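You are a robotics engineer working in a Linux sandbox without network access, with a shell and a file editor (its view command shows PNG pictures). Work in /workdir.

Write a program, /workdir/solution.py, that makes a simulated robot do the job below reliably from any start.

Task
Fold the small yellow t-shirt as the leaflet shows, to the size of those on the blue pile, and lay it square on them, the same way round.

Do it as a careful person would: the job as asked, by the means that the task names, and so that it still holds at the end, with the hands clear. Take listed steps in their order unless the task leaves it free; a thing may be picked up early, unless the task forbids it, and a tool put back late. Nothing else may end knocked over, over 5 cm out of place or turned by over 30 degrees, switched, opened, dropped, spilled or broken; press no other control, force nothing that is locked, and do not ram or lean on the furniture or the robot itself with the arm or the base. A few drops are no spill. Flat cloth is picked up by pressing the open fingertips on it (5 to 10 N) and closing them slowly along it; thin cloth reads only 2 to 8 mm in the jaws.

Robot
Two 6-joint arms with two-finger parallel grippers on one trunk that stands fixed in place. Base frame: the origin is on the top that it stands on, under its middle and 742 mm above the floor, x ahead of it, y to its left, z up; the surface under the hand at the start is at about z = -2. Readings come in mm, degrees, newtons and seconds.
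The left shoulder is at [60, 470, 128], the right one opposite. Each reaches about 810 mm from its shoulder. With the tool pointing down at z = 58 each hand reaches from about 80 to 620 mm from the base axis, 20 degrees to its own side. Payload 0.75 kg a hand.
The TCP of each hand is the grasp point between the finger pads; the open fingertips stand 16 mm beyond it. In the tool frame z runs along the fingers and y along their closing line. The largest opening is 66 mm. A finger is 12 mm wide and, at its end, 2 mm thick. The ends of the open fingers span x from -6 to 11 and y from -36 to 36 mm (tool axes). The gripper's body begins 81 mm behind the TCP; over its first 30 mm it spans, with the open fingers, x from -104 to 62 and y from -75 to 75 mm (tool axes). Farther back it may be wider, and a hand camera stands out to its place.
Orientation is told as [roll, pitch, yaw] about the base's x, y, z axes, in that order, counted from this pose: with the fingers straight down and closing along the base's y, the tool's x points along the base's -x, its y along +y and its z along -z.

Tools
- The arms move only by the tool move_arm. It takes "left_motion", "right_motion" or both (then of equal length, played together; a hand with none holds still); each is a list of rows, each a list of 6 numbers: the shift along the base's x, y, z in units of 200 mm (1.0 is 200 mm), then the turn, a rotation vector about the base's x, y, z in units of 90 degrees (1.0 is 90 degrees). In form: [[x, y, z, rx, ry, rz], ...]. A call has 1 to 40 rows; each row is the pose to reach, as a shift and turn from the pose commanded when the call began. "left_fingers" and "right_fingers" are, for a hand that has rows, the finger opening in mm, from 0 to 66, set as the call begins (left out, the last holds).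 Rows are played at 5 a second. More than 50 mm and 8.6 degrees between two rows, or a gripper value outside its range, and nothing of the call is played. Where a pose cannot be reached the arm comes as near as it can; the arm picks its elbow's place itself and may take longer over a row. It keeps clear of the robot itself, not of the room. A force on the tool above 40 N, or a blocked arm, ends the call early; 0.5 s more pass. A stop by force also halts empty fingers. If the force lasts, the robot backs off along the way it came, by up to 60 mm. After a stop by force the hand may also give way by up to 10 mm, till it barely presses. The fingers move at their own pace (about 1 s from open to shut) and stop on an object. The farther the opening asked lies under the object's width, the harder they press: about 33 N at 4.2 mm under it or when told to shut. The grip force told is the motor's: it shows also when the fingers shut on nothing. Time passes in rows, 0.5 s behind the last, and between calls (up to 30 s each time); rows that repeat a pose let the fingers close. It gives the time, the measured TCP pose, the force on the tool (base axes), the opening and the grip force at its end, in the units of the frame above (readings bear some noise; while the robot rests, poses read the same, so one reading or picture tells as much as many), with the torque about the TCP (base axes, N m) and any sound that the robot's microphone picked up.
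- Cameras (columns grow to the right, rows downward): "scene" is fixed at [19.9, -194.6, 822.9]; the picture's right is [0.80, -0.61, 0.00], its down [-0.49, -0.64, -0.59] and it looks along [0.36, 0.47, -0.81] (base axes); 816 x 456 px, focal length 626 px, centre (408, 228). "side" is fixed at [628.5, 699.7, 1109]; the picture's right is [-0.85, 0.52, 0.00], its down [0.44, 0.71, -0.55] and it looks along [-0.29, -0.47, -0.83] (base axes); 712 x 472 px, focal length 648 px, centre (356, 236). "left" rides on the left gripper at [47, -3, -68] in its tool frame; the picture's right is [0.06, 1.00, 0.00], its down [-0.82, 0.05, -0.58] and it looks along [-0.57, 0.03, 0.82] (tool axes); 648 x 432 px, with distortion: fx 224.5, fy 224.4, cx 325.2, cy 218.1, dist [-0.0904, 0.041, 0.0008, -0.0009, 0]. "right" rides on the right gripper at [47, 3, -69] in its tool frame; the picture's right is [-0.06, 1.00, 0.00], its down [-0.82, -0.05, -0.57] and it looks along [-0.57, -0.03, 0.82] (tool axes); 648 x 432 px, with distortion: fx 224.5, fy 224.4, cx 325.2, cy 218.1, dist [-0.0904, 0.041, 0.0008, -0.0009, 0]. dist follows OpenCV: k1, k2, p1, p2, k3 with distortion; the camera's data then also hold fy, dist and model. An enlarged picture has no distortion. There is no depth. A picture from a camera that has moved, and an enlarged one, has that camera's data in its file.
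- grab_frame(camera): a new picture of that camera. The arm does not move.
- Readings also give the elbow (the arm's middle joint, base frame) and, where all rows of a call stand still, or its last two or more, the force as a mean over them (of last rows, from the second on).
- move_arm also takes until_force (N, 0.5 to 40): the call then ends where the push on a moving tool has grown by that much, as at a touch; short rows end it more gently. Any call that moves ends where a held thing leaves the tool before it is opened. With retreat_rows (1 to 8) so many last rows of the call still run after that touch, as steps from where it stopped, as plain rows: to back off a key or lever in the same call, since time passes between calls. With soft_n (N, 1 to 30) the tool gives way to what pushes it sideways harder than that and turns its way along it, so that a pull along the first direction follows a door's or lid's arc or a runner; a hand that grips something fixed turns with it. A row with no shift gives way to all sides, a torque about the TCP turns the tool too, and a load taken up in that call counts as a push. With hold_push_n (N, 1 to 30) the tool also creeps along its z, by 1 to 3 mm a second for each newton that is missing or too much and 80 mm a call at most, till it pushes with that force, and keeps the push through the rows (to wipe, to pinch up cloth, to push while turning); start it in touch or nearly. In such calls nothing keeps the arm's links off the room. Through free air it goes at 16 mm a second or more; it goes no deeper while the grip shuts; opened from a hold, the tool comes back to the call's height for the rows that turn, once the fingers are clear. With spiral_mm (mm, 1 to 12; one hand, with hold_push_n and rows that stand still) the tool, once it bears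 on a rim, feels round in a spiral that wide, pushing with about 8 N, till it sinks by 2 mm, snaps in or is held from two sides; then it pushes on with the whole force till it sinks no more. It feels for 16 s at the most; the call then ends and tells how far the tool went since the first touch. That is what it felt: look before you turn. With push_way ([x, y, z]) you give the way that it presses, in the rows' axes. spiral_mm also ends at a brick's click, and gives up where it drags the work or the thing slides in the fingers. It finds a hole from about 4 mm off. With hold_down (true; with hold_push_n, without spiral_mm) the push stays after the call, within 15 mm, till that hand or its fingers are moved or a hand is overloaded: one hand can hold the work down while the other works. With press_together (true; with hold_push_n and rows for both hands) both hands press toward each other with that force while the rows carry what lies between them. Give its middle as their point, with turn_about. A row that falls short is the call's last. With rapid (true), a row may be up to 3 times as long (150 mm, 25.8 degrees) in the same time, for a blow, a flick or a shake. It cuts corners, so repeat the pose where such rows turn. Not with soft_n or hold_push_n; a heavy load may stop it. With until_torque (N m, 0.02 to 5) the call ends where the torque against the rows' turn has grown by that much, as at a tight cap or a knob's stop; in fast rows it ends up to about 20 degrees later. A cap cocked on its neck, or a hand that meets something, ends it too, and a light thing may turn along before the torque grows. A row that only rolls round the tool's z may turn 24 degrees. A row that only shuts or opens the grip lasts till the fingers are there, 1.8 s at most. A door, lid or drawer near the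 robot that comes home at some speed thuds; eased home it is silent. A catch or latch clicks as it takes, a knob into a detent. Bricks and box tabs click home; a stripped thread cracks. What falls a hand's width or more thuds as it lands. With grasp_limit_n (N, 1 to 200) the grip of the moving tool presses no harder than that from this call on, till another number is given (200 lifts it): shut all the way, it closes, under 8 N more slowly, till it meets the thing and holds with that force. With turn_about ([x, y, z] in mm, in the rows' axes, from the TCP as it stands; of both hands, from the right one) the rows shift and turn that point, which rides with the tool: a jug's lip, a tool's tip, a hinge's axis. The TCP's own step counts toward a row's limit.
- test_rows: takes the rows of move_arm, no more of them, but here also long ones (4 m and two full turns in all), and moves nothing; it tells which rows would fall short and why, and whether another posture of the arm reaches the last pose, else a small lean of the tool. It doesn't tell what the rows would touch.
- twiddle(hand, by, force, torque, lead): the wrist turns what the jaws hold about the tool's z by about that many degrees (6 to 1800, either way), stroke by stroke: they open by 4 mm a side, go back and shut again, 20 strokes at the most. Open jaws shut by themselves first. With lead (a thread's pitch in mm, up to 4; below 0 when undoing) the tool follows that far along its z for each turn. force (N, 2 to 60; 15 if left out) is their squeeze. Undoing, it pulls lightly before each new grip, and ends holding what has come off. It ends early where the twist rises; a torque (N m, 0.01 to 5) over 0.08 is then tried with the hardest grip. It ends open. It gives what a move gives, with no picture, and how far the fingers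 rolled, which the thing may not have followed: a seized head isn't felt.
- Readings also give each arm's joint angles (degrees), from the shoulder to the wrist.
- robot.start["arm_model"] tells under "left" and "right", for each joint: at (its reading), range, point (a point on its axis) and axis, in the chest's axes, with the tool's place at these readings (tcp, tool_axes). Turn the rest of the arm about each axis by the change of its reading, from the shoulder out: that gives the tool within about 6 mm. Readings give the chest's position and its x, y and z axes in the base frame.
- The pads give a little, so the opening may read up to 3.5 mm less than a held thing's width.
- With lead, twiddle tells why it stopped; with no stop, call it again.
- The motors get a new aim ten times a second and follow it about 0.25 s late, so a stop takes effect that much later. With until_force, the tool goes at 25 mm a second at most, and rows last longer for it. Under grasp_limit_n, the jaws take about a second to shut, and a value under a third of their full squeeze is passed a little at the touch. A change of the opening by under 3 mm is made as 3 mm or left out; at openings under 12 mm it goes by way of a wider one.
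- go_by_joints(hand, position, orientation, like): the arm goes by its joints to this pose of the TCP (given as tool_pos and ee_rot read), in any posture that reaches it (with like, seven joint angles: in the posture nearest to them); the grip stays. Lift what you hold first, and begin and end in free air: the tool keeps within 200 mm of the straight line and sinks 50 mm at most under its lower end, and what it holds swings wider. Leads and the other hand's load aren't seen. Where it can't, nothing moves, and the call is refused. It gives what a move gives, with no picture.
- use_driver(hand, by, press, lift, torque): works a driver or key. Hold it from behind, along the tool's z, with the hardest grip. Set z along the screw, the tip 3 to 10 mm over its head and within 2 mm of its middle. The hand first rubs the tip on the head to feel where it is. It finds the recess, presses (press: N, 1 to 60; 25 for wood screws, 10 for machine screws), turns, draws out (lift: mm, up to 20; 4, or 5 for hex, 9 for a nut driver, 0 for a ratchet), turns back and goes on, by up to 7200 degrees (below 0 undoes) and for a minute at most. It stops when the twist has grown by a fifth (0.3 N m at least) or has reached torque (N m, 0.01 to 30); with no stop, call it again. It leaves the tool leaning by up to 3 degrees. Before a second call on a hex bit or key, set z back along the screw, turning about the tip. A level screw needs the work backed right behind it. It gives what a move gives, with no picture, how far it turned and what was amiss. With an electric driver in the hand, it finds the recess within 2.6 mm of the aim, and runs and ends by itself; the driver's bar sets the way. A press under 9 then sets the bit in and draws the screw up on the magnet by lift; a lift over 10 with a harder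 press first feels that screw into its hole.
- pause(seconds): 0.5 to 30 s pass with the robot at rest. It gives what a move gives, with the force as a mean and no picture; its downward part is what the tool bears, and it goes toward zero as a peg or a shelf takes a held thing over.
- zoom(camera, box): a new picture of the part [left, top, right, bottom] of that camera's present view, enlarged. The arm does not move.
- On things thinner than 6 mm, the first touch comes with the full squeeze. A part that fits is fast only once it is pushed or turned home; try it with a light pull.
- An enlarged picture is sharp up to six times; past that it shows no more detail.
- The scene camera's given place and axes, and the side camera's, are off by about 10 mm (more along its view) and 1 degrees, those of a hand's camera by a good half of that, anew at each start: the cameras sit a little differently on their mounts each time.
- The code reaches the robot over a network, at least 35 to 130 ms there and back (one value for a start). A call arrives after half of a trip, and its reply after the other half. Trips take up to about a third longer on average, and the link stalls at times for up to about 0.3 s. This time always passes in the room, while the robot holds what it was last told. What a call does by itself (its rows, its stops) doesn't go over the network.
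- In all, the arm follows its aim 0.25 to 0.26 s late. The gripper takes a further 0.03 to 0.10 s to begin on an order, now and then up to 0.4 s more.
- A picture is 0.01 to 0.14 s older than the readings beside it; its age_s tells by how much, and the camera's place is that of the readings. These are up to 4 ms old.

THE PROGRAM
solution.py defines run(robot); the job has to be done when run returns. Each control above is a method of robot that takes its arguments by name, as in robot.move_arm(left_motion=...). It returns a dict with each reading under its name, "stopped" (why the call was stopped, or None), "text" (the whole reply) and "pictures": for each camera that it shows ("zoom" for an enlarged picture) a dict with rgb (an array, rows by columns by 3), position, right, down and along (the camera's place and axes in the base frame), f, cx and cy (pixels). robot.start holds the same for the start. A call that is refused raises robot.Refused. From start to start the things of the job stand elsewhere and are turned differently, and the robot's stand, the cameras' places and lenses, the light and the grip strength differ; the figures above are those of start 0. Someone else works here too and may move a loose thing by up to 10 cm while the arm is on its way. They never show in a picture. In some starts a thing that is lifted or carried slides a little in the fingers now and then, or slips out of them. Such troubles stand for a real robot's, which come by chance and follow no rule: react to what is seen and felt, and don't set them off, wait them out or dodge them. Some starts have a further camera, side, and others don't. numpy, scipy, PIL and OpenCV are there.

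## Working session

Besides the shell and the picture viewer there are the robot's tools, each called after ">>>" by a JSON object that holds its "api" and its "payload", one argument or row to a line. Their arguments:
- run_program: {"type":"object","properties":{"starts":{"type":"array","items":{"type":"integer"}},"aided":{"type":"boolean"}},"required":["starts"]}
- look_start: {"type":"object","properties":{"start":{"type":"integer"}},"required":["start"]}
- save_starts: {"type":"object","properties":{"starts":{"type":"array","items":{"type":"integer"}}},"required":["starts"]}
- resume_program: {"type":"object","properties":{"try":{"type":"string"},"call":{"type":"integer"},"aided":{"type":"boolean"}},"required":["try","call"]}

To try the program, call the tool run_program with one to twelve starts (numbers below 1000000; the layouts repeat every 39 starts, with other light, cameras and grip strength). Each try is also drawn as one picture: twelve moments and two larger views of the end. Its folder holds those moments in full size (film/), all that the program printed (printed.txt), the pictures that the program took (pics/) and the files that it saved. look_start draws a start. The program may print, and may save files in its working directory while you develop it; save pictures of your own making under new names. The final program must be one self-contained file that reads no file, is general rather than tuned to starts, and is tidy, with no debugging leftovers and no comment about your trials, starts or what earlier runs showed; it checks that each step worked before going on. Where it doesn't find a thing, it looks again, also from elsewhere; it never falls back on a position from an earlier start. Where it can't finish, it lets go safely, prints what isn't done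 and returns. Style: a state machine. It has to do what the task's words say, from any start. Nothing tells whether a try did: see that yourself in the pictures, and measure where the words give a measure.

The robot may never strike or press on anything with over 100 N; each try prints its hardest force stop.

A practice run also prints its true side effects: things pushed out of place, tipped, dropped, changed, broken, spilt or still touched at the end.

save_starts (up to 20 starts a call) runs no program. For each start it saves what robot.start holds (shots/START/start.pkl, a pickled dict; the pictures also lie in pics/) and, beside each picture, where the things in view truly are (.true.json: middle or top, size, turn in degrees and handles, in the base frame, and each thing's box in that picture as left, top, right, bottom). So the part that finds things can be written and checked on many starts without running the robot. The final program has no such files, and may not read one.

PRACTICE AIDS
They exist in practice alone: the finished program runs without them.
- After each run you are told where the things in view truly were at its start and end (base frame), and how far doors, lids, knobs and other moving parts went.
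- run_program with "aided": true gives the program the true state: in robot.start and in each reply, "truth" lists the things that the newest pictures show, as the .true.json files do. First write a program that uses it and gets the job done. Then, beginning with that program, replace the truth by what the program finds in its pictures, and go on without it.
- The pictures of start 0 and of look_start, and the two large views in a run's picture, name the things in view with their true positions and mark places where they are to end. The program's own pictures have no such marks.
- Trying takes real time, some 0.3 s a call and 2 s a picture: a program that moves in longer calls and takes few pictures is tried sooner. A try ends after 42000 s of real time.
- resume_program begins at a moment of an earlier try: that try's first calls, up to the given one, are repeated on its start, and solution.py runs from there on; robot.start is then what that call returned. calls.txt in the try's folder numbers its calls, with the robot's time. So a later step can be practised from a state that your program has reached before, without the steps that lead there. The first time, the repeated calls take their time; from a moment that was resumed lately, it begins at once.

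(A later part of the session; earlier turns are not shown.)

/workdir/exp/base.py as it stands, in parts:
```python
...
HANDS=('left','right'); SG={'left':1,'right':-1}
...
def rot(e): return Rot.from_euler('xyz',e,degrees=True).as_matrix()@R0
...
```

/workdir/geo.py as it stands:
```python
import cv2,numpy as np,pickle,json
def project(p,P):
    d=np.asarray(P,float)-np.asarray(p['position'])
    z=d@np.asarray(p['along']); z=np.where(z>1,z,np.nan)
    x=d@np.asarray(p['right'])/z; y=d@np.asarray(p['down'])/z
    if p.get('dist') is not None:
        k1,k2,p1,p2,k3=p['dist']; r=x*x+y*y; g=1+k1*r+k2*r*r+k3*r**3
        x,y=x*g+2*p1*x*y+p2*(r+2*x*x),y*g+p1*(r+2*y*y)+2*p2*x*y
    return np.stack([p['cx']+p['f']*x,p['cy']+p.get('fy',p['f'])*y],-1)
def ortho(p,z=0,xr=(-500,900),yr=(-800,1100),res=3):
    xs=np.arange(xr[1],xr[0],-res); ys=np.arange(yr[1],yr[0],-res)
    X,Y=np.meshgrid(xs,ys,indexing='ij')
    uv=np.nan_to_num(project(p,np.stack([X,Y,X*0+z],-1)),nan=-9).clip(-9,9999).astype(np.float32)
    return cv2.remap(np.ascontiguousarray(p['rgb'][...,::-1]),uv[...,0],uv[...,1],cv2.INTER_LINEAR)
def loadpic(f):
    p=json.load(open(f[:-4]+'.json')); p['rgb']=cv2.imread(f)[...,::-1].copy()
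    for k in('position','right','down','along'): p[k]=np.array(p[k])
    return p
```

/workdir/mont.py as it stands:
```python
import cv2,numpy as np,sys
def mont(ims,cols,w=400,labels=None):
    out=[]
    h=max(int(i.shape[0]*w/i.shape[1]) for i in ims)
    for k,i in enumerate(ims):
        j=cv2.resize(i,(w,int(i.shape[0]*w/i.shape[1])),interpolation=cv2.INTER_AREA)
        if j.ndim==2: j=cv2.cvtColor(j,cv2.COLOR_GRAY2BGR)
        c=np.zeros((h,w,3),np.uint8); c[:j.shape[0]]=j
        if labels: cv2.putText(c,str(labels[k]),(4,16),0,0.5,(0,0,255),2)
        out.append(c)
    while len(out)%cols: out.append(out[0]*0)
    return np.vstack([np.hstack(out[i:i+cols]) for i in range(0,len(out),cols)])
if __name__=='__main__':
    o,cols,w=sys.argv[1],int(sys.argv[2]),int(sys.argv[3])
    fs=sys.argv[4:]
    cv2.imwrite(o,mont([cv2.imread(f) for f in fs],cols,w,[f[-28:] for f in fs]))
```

View /workdir/v/a.jpg

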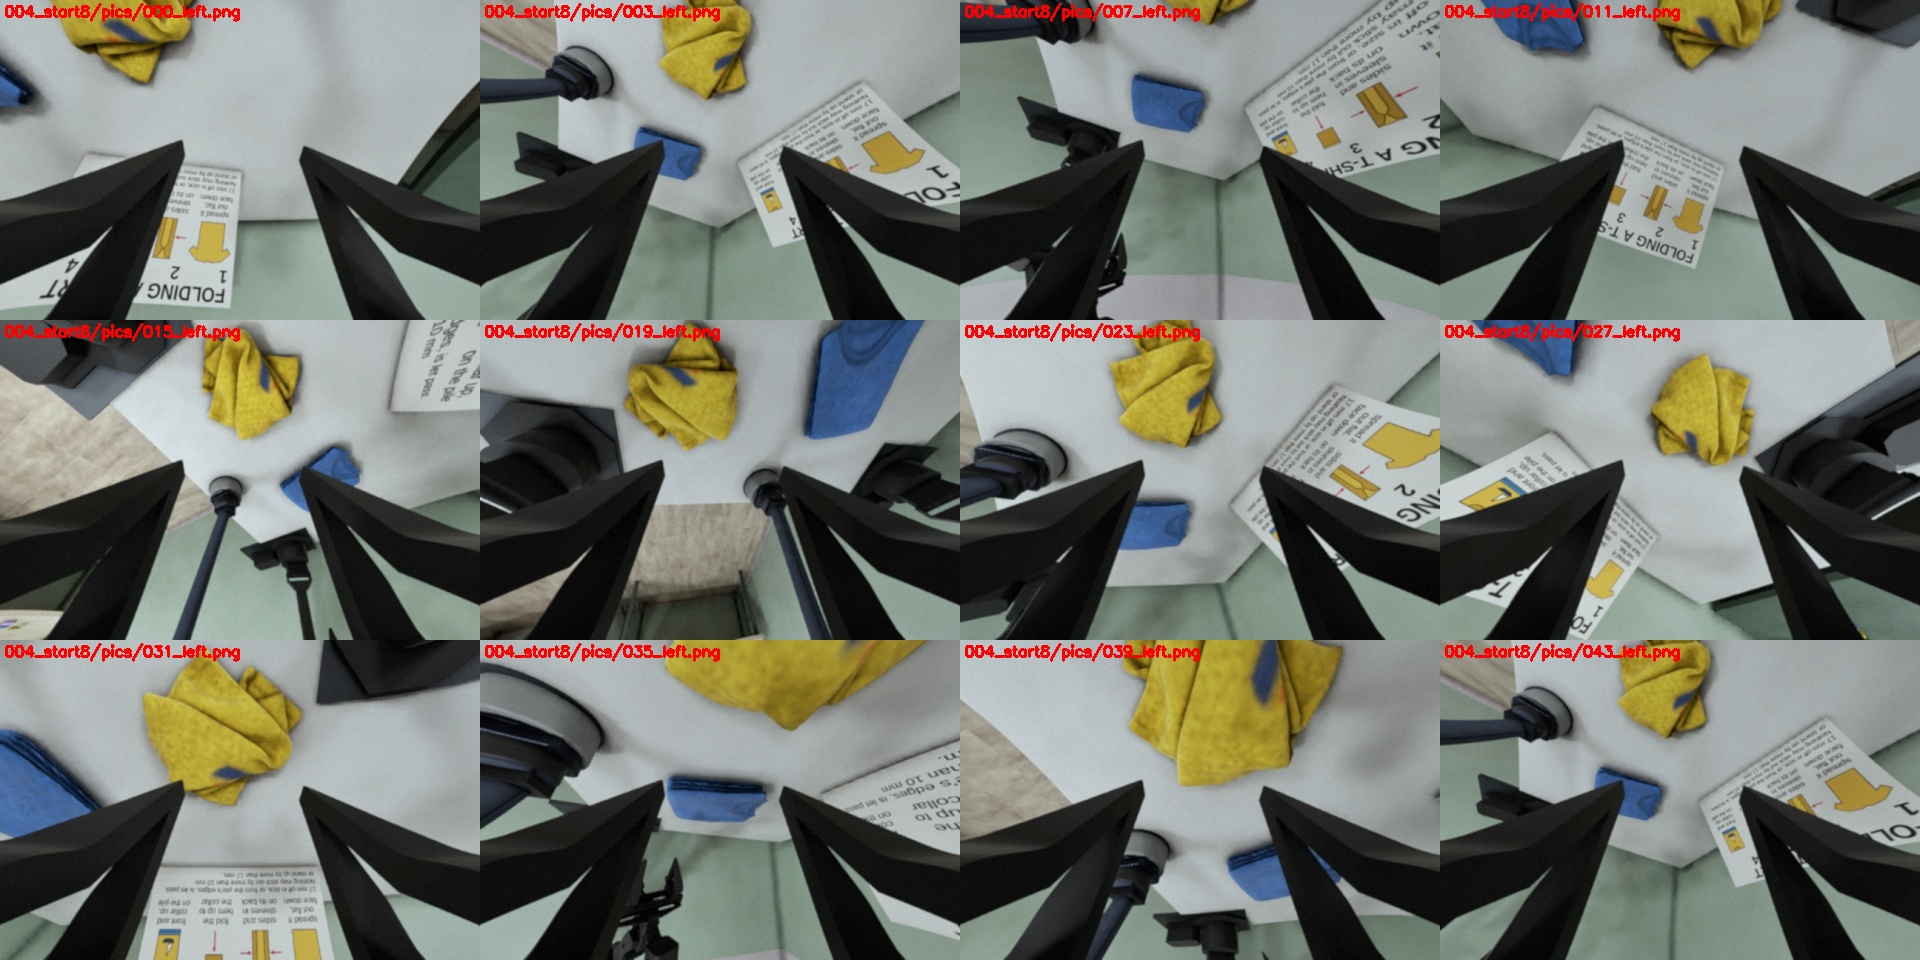

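```bash
cd /workdir; cat > exp/ba.py <<'E'
import sys; sys.path[:0]=['/workdir','/workdir/exp']
from geo import *; from base import *; import glob
from scipy.optimize import least_squares
def rays(p,uv):
    K=np.array([[p['f'],0,p['cx']],[0,p.get('fy',p['f']),p['cy']],[0,0,1]])
    n=cv2.undistortPointsIter(np.float64(uv).reshape(-1,1,2),K,np.array(p.get('dist',[0]*5),float),None,None,(3,30,1e-9)).reshape(-1,2)
    d=n[:,:1]*p['right']+n[:,1:]*p['down']+p['along']; return d/np.linalg.norm(d,axis=1,keepdims=True)
def load(run):
    L=pickle.load(open(run+'/log.pkl','rb')); fs=sorted(f for f in glob.glob(run+'/pics/*.png') if '/000' not in f); P=[]
    k=0
    for l in L:
        if l[0]=='move': o=l[1]
        else:
            p=loadpic(fs[k]);k+=1; p['cam']=l[1]
            if l[1] in HANDS: p['q']=np.array(o[l[1]+'_joint angles']); p['tcp']=np.array(o[l[1]+'_tool_pos']); p['R']=rot(o[l[1]+'_ee_rot']); P.append(p)
    return P
sift=cv2.SIFT_create(1500,contrastThreshold=0.008)
def feats(p):
    g=cv2.cvtColor(p['rgb'],cv2.COLOR_RGB2GRAY); m=(cv2.erode(p['rgb'].max(2),np.ones((3,3)))>0)
    dark=cv2.morphologyEx((p['rgb'].max(2)<75).astype(np.uint8),cv2.MORPH_OPEN,np.ones((7,7))); dark[:170]=0
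    m=(cv2.dilate(dark,np.ones((21,21)))==0).astype(np.uint8)
    k,d=sift.detectAndCompute(g,m); uv=np.array([a.pt for a in k])
    q=dict(p); o=ortho(p,25,(-150,550),(-550,550),1.5); q['rgb']=np.dstack([m]*3); om=cv2.erode(ortho(q,25,(-150,550),(-550,550),1.5)[...,0],np.ones((9,9)))
    k,d2=sift.detectAndCompute(cv2.cvtColor(o,cv2.COLOR_BGR2GRAY),om); a=np.array([a.pt for a in k])
    uv2=project(p,np.c_[550-1.5*a[:,1],550-1.5*a[:,0],a[:,0]*0+25])
    return [(rays(p,uv),d),(rays(p,uv2),d2)]
def matches(P):
    F=[feats(p) for p in P]; M=[]; bf=cv2.BFMatcher()
    for i in range(len(P)):
        for j in range(i):
            A=[];B=[]
            for k in range(2):
                m=[a for a,b in bf.knnMatch(F[i][k][1],F[j][k][1],2) if a.distance<.7*b.distance]
                A+=[F[i][k][0][a.queryIdx] for a in m]; B+=[F[j][k][0][a.trainIdx] for a in m]
            if len(A)<8 or np.linalg.norm(P[i]['position']-P[j]['position'])<40: continue
            A=np.array(A);B=np.array(B); e,X,t=epi(P[i]['position'],A,P[j]['position'],B)
            ok=(abs(e)<.12)&(t>80)&(t<1500)&(X[:,2]>-200)
            M+=[(i,j,a,b) for a,b in list(zip(A[ok],B[ok]))[::max(1,ok.sum()//40)]]
    return [np.array(x) for x in zip(*M)]
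def epi(ca,a,cb,b):
    n=np.cross(a,b); n2=(n*n).sum(-1)+1e-9; d=cb-ca
    ta=(np.cross(d,b)*n).sum(-1)/n2; tb=(np.cross(d,a)*n).sum(-1)/n2
    e=(d*n).sum(-1)/np.sqrt((np.cross(d,a)**2).sum(-1)+(np.cross(d,b)**2).sum(-1))
    return e,(ca+ta[:,None]*a+cb+tb[:,None]*b)/2,np.minimum(ta,tb)
def chain(model,q):
    R=np.eye(3);t=np.zeros(3);out=[]
    for k in range(7):
        a=np.array(model['axis'][k]);p=np.array(model['point'][k])+[0,0,128]
        if k==2: continue
        out.append((R@a,R@p+t)); r=Rot.from_rotvec(a*(q[k]-model['at'][k]),degrees=True).as_matrix(); t=t+R@(p-r@p); R=R@r
    return out
if __name__=='__main__':
  for s in sys.argv[1:]:
    P=load(f'runs/004_start{s}'); I,J,A,B=matches(P); pickle.dump((P,I,J,A,B),open(f'/tmp/ba{s}.pkl','wb')); print(s,len(I))
E
python3 exp/ba.py 0 1 2 5 6 8 13
cat > exp/ba2.py <<'E'
from ba import *
np.set_printoptions(precision=2)
for s in sys.argv[1:]:
    P,I,J,A,B=pickle.load(open(f'/tmp/ba{s}.pkl','rb')); am=pickle.load(open(f'shots/{s}/start.pkl','rb'))['arm_model']
    C=np.array([p['position'] for p in P]); n=len(P)
    Jw=np.zeros((n,3,24));Jv=np.zeros((n,3,24))
    for i,p in enumerate(P):
        o=12*(p['cam']=='right')
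        for k,(a,pt) in enumerate(chain(am[p['cam']],p['q'])): Jw[i,:,o+k]=np.radians(a); Jv[i,:,o+k]=np.cross(np.radians(a),C[i]-pt)
        Jw[i,:,o+6:o+9]=np.radians(p['R']); Jv[i,:,o+9:o+12]=p['R']
    sig=np.array(([2]*6+[.7]*3+[4]*3)*2)
    def E(w,v):
        R=Rot.from_rotvec(w).as_matrix(); c=C+v
        return epi(c[I],np.einsum('nij,nj->ni',R[I],A),c[J],np.einsum('nij,nj->ni',R[J],B))[0]*224
    rob=lambda e,c: np.sign(e)*np.sqrt(np.log1p((e/c)**2))
    x=np.zeros(24); print('start',s,'med px nominal',np.median(abs(E(Jw@x,Jv@x))))
    for c in(8,3,1): x=least_squares(lambda x:np.r_[rob(E(Jw@x,Jv@x),c),x/sig],x).x
    print(' joint model',np.median(abs(E(Jw@x,Jv@x)))); print(x.reshape(2,12))
    y=np.zeros(n*6)
    f=lambda y:E(Jw@x+np.radians(y.reshape(n,6)[:,:3]),Jv@x+y.reshape(n,6)[:,3:])
    y=least_squares(lambda y:np.r_[rob(f(y),.7),y/np.tile([.5,.5,.5,2,2,2],n)],y,max_nfev=15).x
    print(' free',np.median(abs(f(y))),np.sqrt((y.reshape(n,6)**2).mean(0)))
E
cd /workdir; PYTHONPATH=exp python3 exp/ba2.py 0 1 2 5 6 8 13
```

```text
0 4982
1 5841
2 4663
5 3663
6 5026
8 4158
13 4013Traceback (most recent call last):
  File "/workdir/exp/ba2.py", line 1, in <module>
    from ba import *
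  File "/workdir/exp/ba.py", line 2, in <module>
    from geo import *; from base import *; import glob
    ^^^^^^^^^^^^^^^^^
  File "/workdir/geo.py", line 1, in <module>
    import cv2,numpy as np,pickle,json
ModuleNotFoundError: No module named 'cv2'
```

```bash
cd /workdir; time python3 exp/ba2.py 0 1 2 5 6 8 13
```

```text
start 0 med px nominal 4.72338761847192
 joint model 0.3320742573621993
[[ 2.08  0.63 -0.29 -5.99  0.03 -0.3  -0.17  0.58 -0.32 -0.29  5.97  1.83]
 [ 0.52  0.46 -1.33 -1.43  2.44  3.95  0.03  0.13  0.45 -1.43  3.15 -4.92]]
 free 0.20330395903441573 [0.15 0.14 0.16 0.6  0.82 0.52]
start 1 med px nominal 3.122683613049951
 joint model 0.22796990713961052
[[ 0.15 -0.    0.17  0.13 -1.84  1.55 -0.15 -0.26 -0.01 -1.72 -4.59  0.17]
 [-0.53  0.45 -0.59  1.15 -0.39  4.28  0.49  0.19  0.66 -4.84 -3.97 16.57]]
 free 0.20673922425902566 [0.11 0.1  0.07 0.57 0.47 0.52]
start 2 med px nominal 4.247723927142689
 joint model 0.344242615651635
[[ 1.5   0.74 -0.61 -2.42 -1.67  3.57 -0.53  0.07 -0.65 -3.51  3.53  0.49]
 [-0.67 -0.58  0.83  0.59 -0.3  -0.88  0.61  0.34 -0.16  4.84 -1.45 -9.06]]
 free 0.22464787866985075 [0.18 0.23 0.21 1.12 0.7  0.82]
start 5 med px nominal 3.4544826336776486
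 joint model 0.4286909246088644
[[-0.65  0.69 -0.33  2.82 -1.27  0.22 -0.05  0.01 -0.39  8.25  2.54 -6.98]
 [-1.32  0.23 -0.27  1.25  1.79  1.58 -0.09 -0.14  0.21 -7.24  1.84  2.89]]
 free 0.26291462449373776 [0.14 0.13 0.11 0.54 0.66 0.64]
start 6 med px nominal 2.514233162159646
 joint model 0.2445812865525816
[[ -0.84  -0.48   0.4    2.17  -0.53   0.15   0.07   0.23  -0.03   3.2   -2.32 -15.44]
 [  0.54  -0.39   0.49  -1.18  -1.43  -2.91  -0.07  -0.01  -0.4   -0.58   1.49   0.12]]
 free 0.2175889563111728 [0.13 0.17 0.09 0.65 0.64 0.82]
start 8 med px nominal 4.2450937717000174
 joint model 0.34354153955977196
[[-0.92 -0.29  0.07  1.47  0.3  -2.47 -0.73  0.18  0.3   4.98 -0.2   3.62]
 [-2.92 -1.15  0.38  9.87 -2.22 -1.13 -0.46 -0.37 -0.18  4.21  5.14 -8.3 ]]
 free 0.2780321882739145 [0.16 0.18 0.2  1.09 0.71 1.14]
start 13 med px nominal 3.8382938363278383
 joint model 0.3164330365750338
[[-1.28  0.23  0.01  3.23  1.73 -2.03 -0.17 -0.13  0.04  7.26  1.05 -3.1 ]
 [ 0.71  0.19 -0.   -1.71  0.95 -0.98 -0.02  0.15 -0.27 -2.43  5.47  2.43]]
 free 0.29457133496132104 [0.1  0.15 0.07 0.69 0.77 0.73]
real	0m28.212s
user	0m51.980s
sys	0m0.124s
```

```bash
cd /workdir; cat > exp/ba3.py <<'E'
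from ba import *
np.set_printoptions(precision=1)
for s in sys.argv[1:]:
    P,I,J,A,B=pickle.load(open(f'/tmp/ba{s}.pkl','rb')); am=pickle.load(open(f'shots/{s}/start.pkl','rb'))['arm_model']
    C=np.array([p['position'] for p in P]); n=len(P); K=21
    Jw=np.zeros((n,3,2*K));Jv=np.zeros((n,3,2*K))
    for i,p in enumerate(P):
        o=K*(p['cam']=='right')
        for k,(a,pt) in enumerate(chain(am[p['cam']],p['q'])): Jw[i,:,o+k]=np.radians(a); Jv[i,:,o+k]=np.cross(np.radians(a),C[i]-pt)
        Jw[i,:,o+6:o+9]=np.radians(p['R']); Jv[i,:,o+9:o+12]=p['R']
        for k in range(3):
            a=np.radians(p['R'][:,k]); Jw[i,:,o+12+k]=a; Jv[i,:,o+12+k]=np.cross(a,C[i]-p['tcp'])
            a=np.radians(np.eye(3)[k]); Jw[i,:,o+15+k]=a; Jv[i,:,o+15+k]=np.cross(a,C[i]-p['tcp'])
        Jv[i,:,o+18:o+21]=np.eye(3)
    def E(w,v):
        R=Rot.from_rotvec(w).as_matrix(); c=C+v
        return epi(c[I],np.einsum('nij,nj->ni',R[I],A),c[J],np.einsum('nij,nj->ni',R[J],B))[0]*224
    rob=lambda e,c: np.sign(e)*np.sqrt(np.log1p((e/c)**2))
    print('start',s)
    for name,sg in dict(joint=[2]*6+[.7]*3+[4]*3+[0]*9,tool=[0]*6+[.7]*3+[4]*3+[3]*3+[0]*6,base=[0]*6+[.7]*3+[4]*3+[0]*3+[3]*6,jt=[.5]*6+[.7]*3+[4]*3+[3]*3+[0]*6,all=[2]*6+[.7]*3+[4]*3+[2]*6+[3]*3).items():
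        sig=np.array(sg*2); x=np.zeros(2*K)
        for c in(8,3,1,.5): r=least_squares(lambda x:np.r_[rob(E(Jw@(x*sig),Jv@(x*sig)),c),x],x,max_nfev=20); x=r.x
        print('  ',name,round(r.cost),(x*sig)[sig>0] if name in('jt','joint') else '')
E
time python3 exp/ba3.py 0 2 8 13
```

```text
start 0
   joint 2709 [ 2.1  0.8 -0.3 -6.   0.  -0.5 -0.2  0.5 -0.6 -0.1  5.8  2.3  0.6  0.6 -1.4 -1.4  2.5  3.9  0.   0.1  0.5 -1.5  3.3 -4.7]
   tool 8240 
   base 5668 
   jt 2803 [ 2.1  0.7 -0.3 -6.   0.  -0.3 -0.2 -0.3 -0.1  0.9  6.1  3.  -0.   0.8 -0.2  0.5  0.5 -1.2 -1.4  2.4  0.1 -0.2 -0.4  0.3 -1.   2.8 -4.5  0.2  0.6  4. ]
   all 2652 
start 2
   joint 2886 [ 1.4  0.7 -0.6 -2.4 -1.7  3.5 -0.5  0.1 -0.7 -3.5  3.4  0.9 -0.7 -0.4  0.7  0.6 -0.3 -0.7  0.6  0.3 -0.3  4.9 -1.6 -9.2]
   tool 4793 
   base 3686 
   jt 2903 [ 1.4  0.7 -0.6 -2.4 -1.6 -0.1  0.7  0.4 -0.2 -3.9  5.3  0.5 -1.3 -0.3 -4.2 -0.7 -0.3  0.7  0.6 -0.3 -0.   0.1  0.1 -0.2  5.2 -2.2 -9.   0.5  0.2 -0.8]
   all 2803 
start 8
   joint 2879 [-1.  -0.2  0.   1.5  0.3 -2.5 -0.7  0.2  0.3  5.1 -0.2  3.7 -3.  -1.1  0.3  9.9 -2.2 -1.2 -0.5 -0.4 -0.1  4.2  5.3 -8.5]
   tool 6652 
   base 5452 
   jt 3092 [-0.9 -0.2  0.   1.4  0.3  0.  -0.   0.2 -0.1  5.   0.3  3.6 -0.7 -0.1  2.8 -2.9 -1.   0.2  9.9 -2.1  0.1 -0.4 -0.2  0.2  4.2  5.4 -8.6 -0.1 -0.2 -1.5]
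   all 2828 
start 13
   joint 2393 [-1.3  0.3 -0.   3.2  1.7 -2.2 -0.2 -0.1 -0.2  7.2  0.9 -3.1  0.7  0.2  0.  -1.7  0.9 -1.  -0.   0.2 -0.3 -2.5  5.5  2.4]
   tool 5023 
   base 3541 
   jt 2429 [-1.2  0.3 -0.   3.2  1.7 -0.2  0.1  0.  -0.2  7.   1.2 -3.2 -0.2 -0.1  2.1  0.7  0.2  0.1 -1.7  0.9  0.  -0.2  0.  -0.  -2.4  5.5  2.4  0.2  0.2 -1.3]
   all 2384 
real	0m45.501s
user	1m30.337s
sys	0m0.168s
```

```bash
cd /workdir; cat > exp/fing.py <<'E'
from ba import *
from mont import mont
ims=[]
for s in (0,1,2,5,6,8):
    P=load(f'runs/004_start{s}')
    for h in HANDS:
        a=np.array([p['rgb'].max(2) for p in P if p['cam']==h]); m=np.sort(a,0)[-3]
        ims.append(m if s in(0,5) else m[150:250,200:450])
cv2.imwrite('v/a.jpg',mont(ims,4,480))
E
python3 exp/fing.py; python3 mont.py v/b.jpg 3 640 runs/004_start1/pics/{005,013,021,029,033,041}_scene.png
```

```text
(no output)
```

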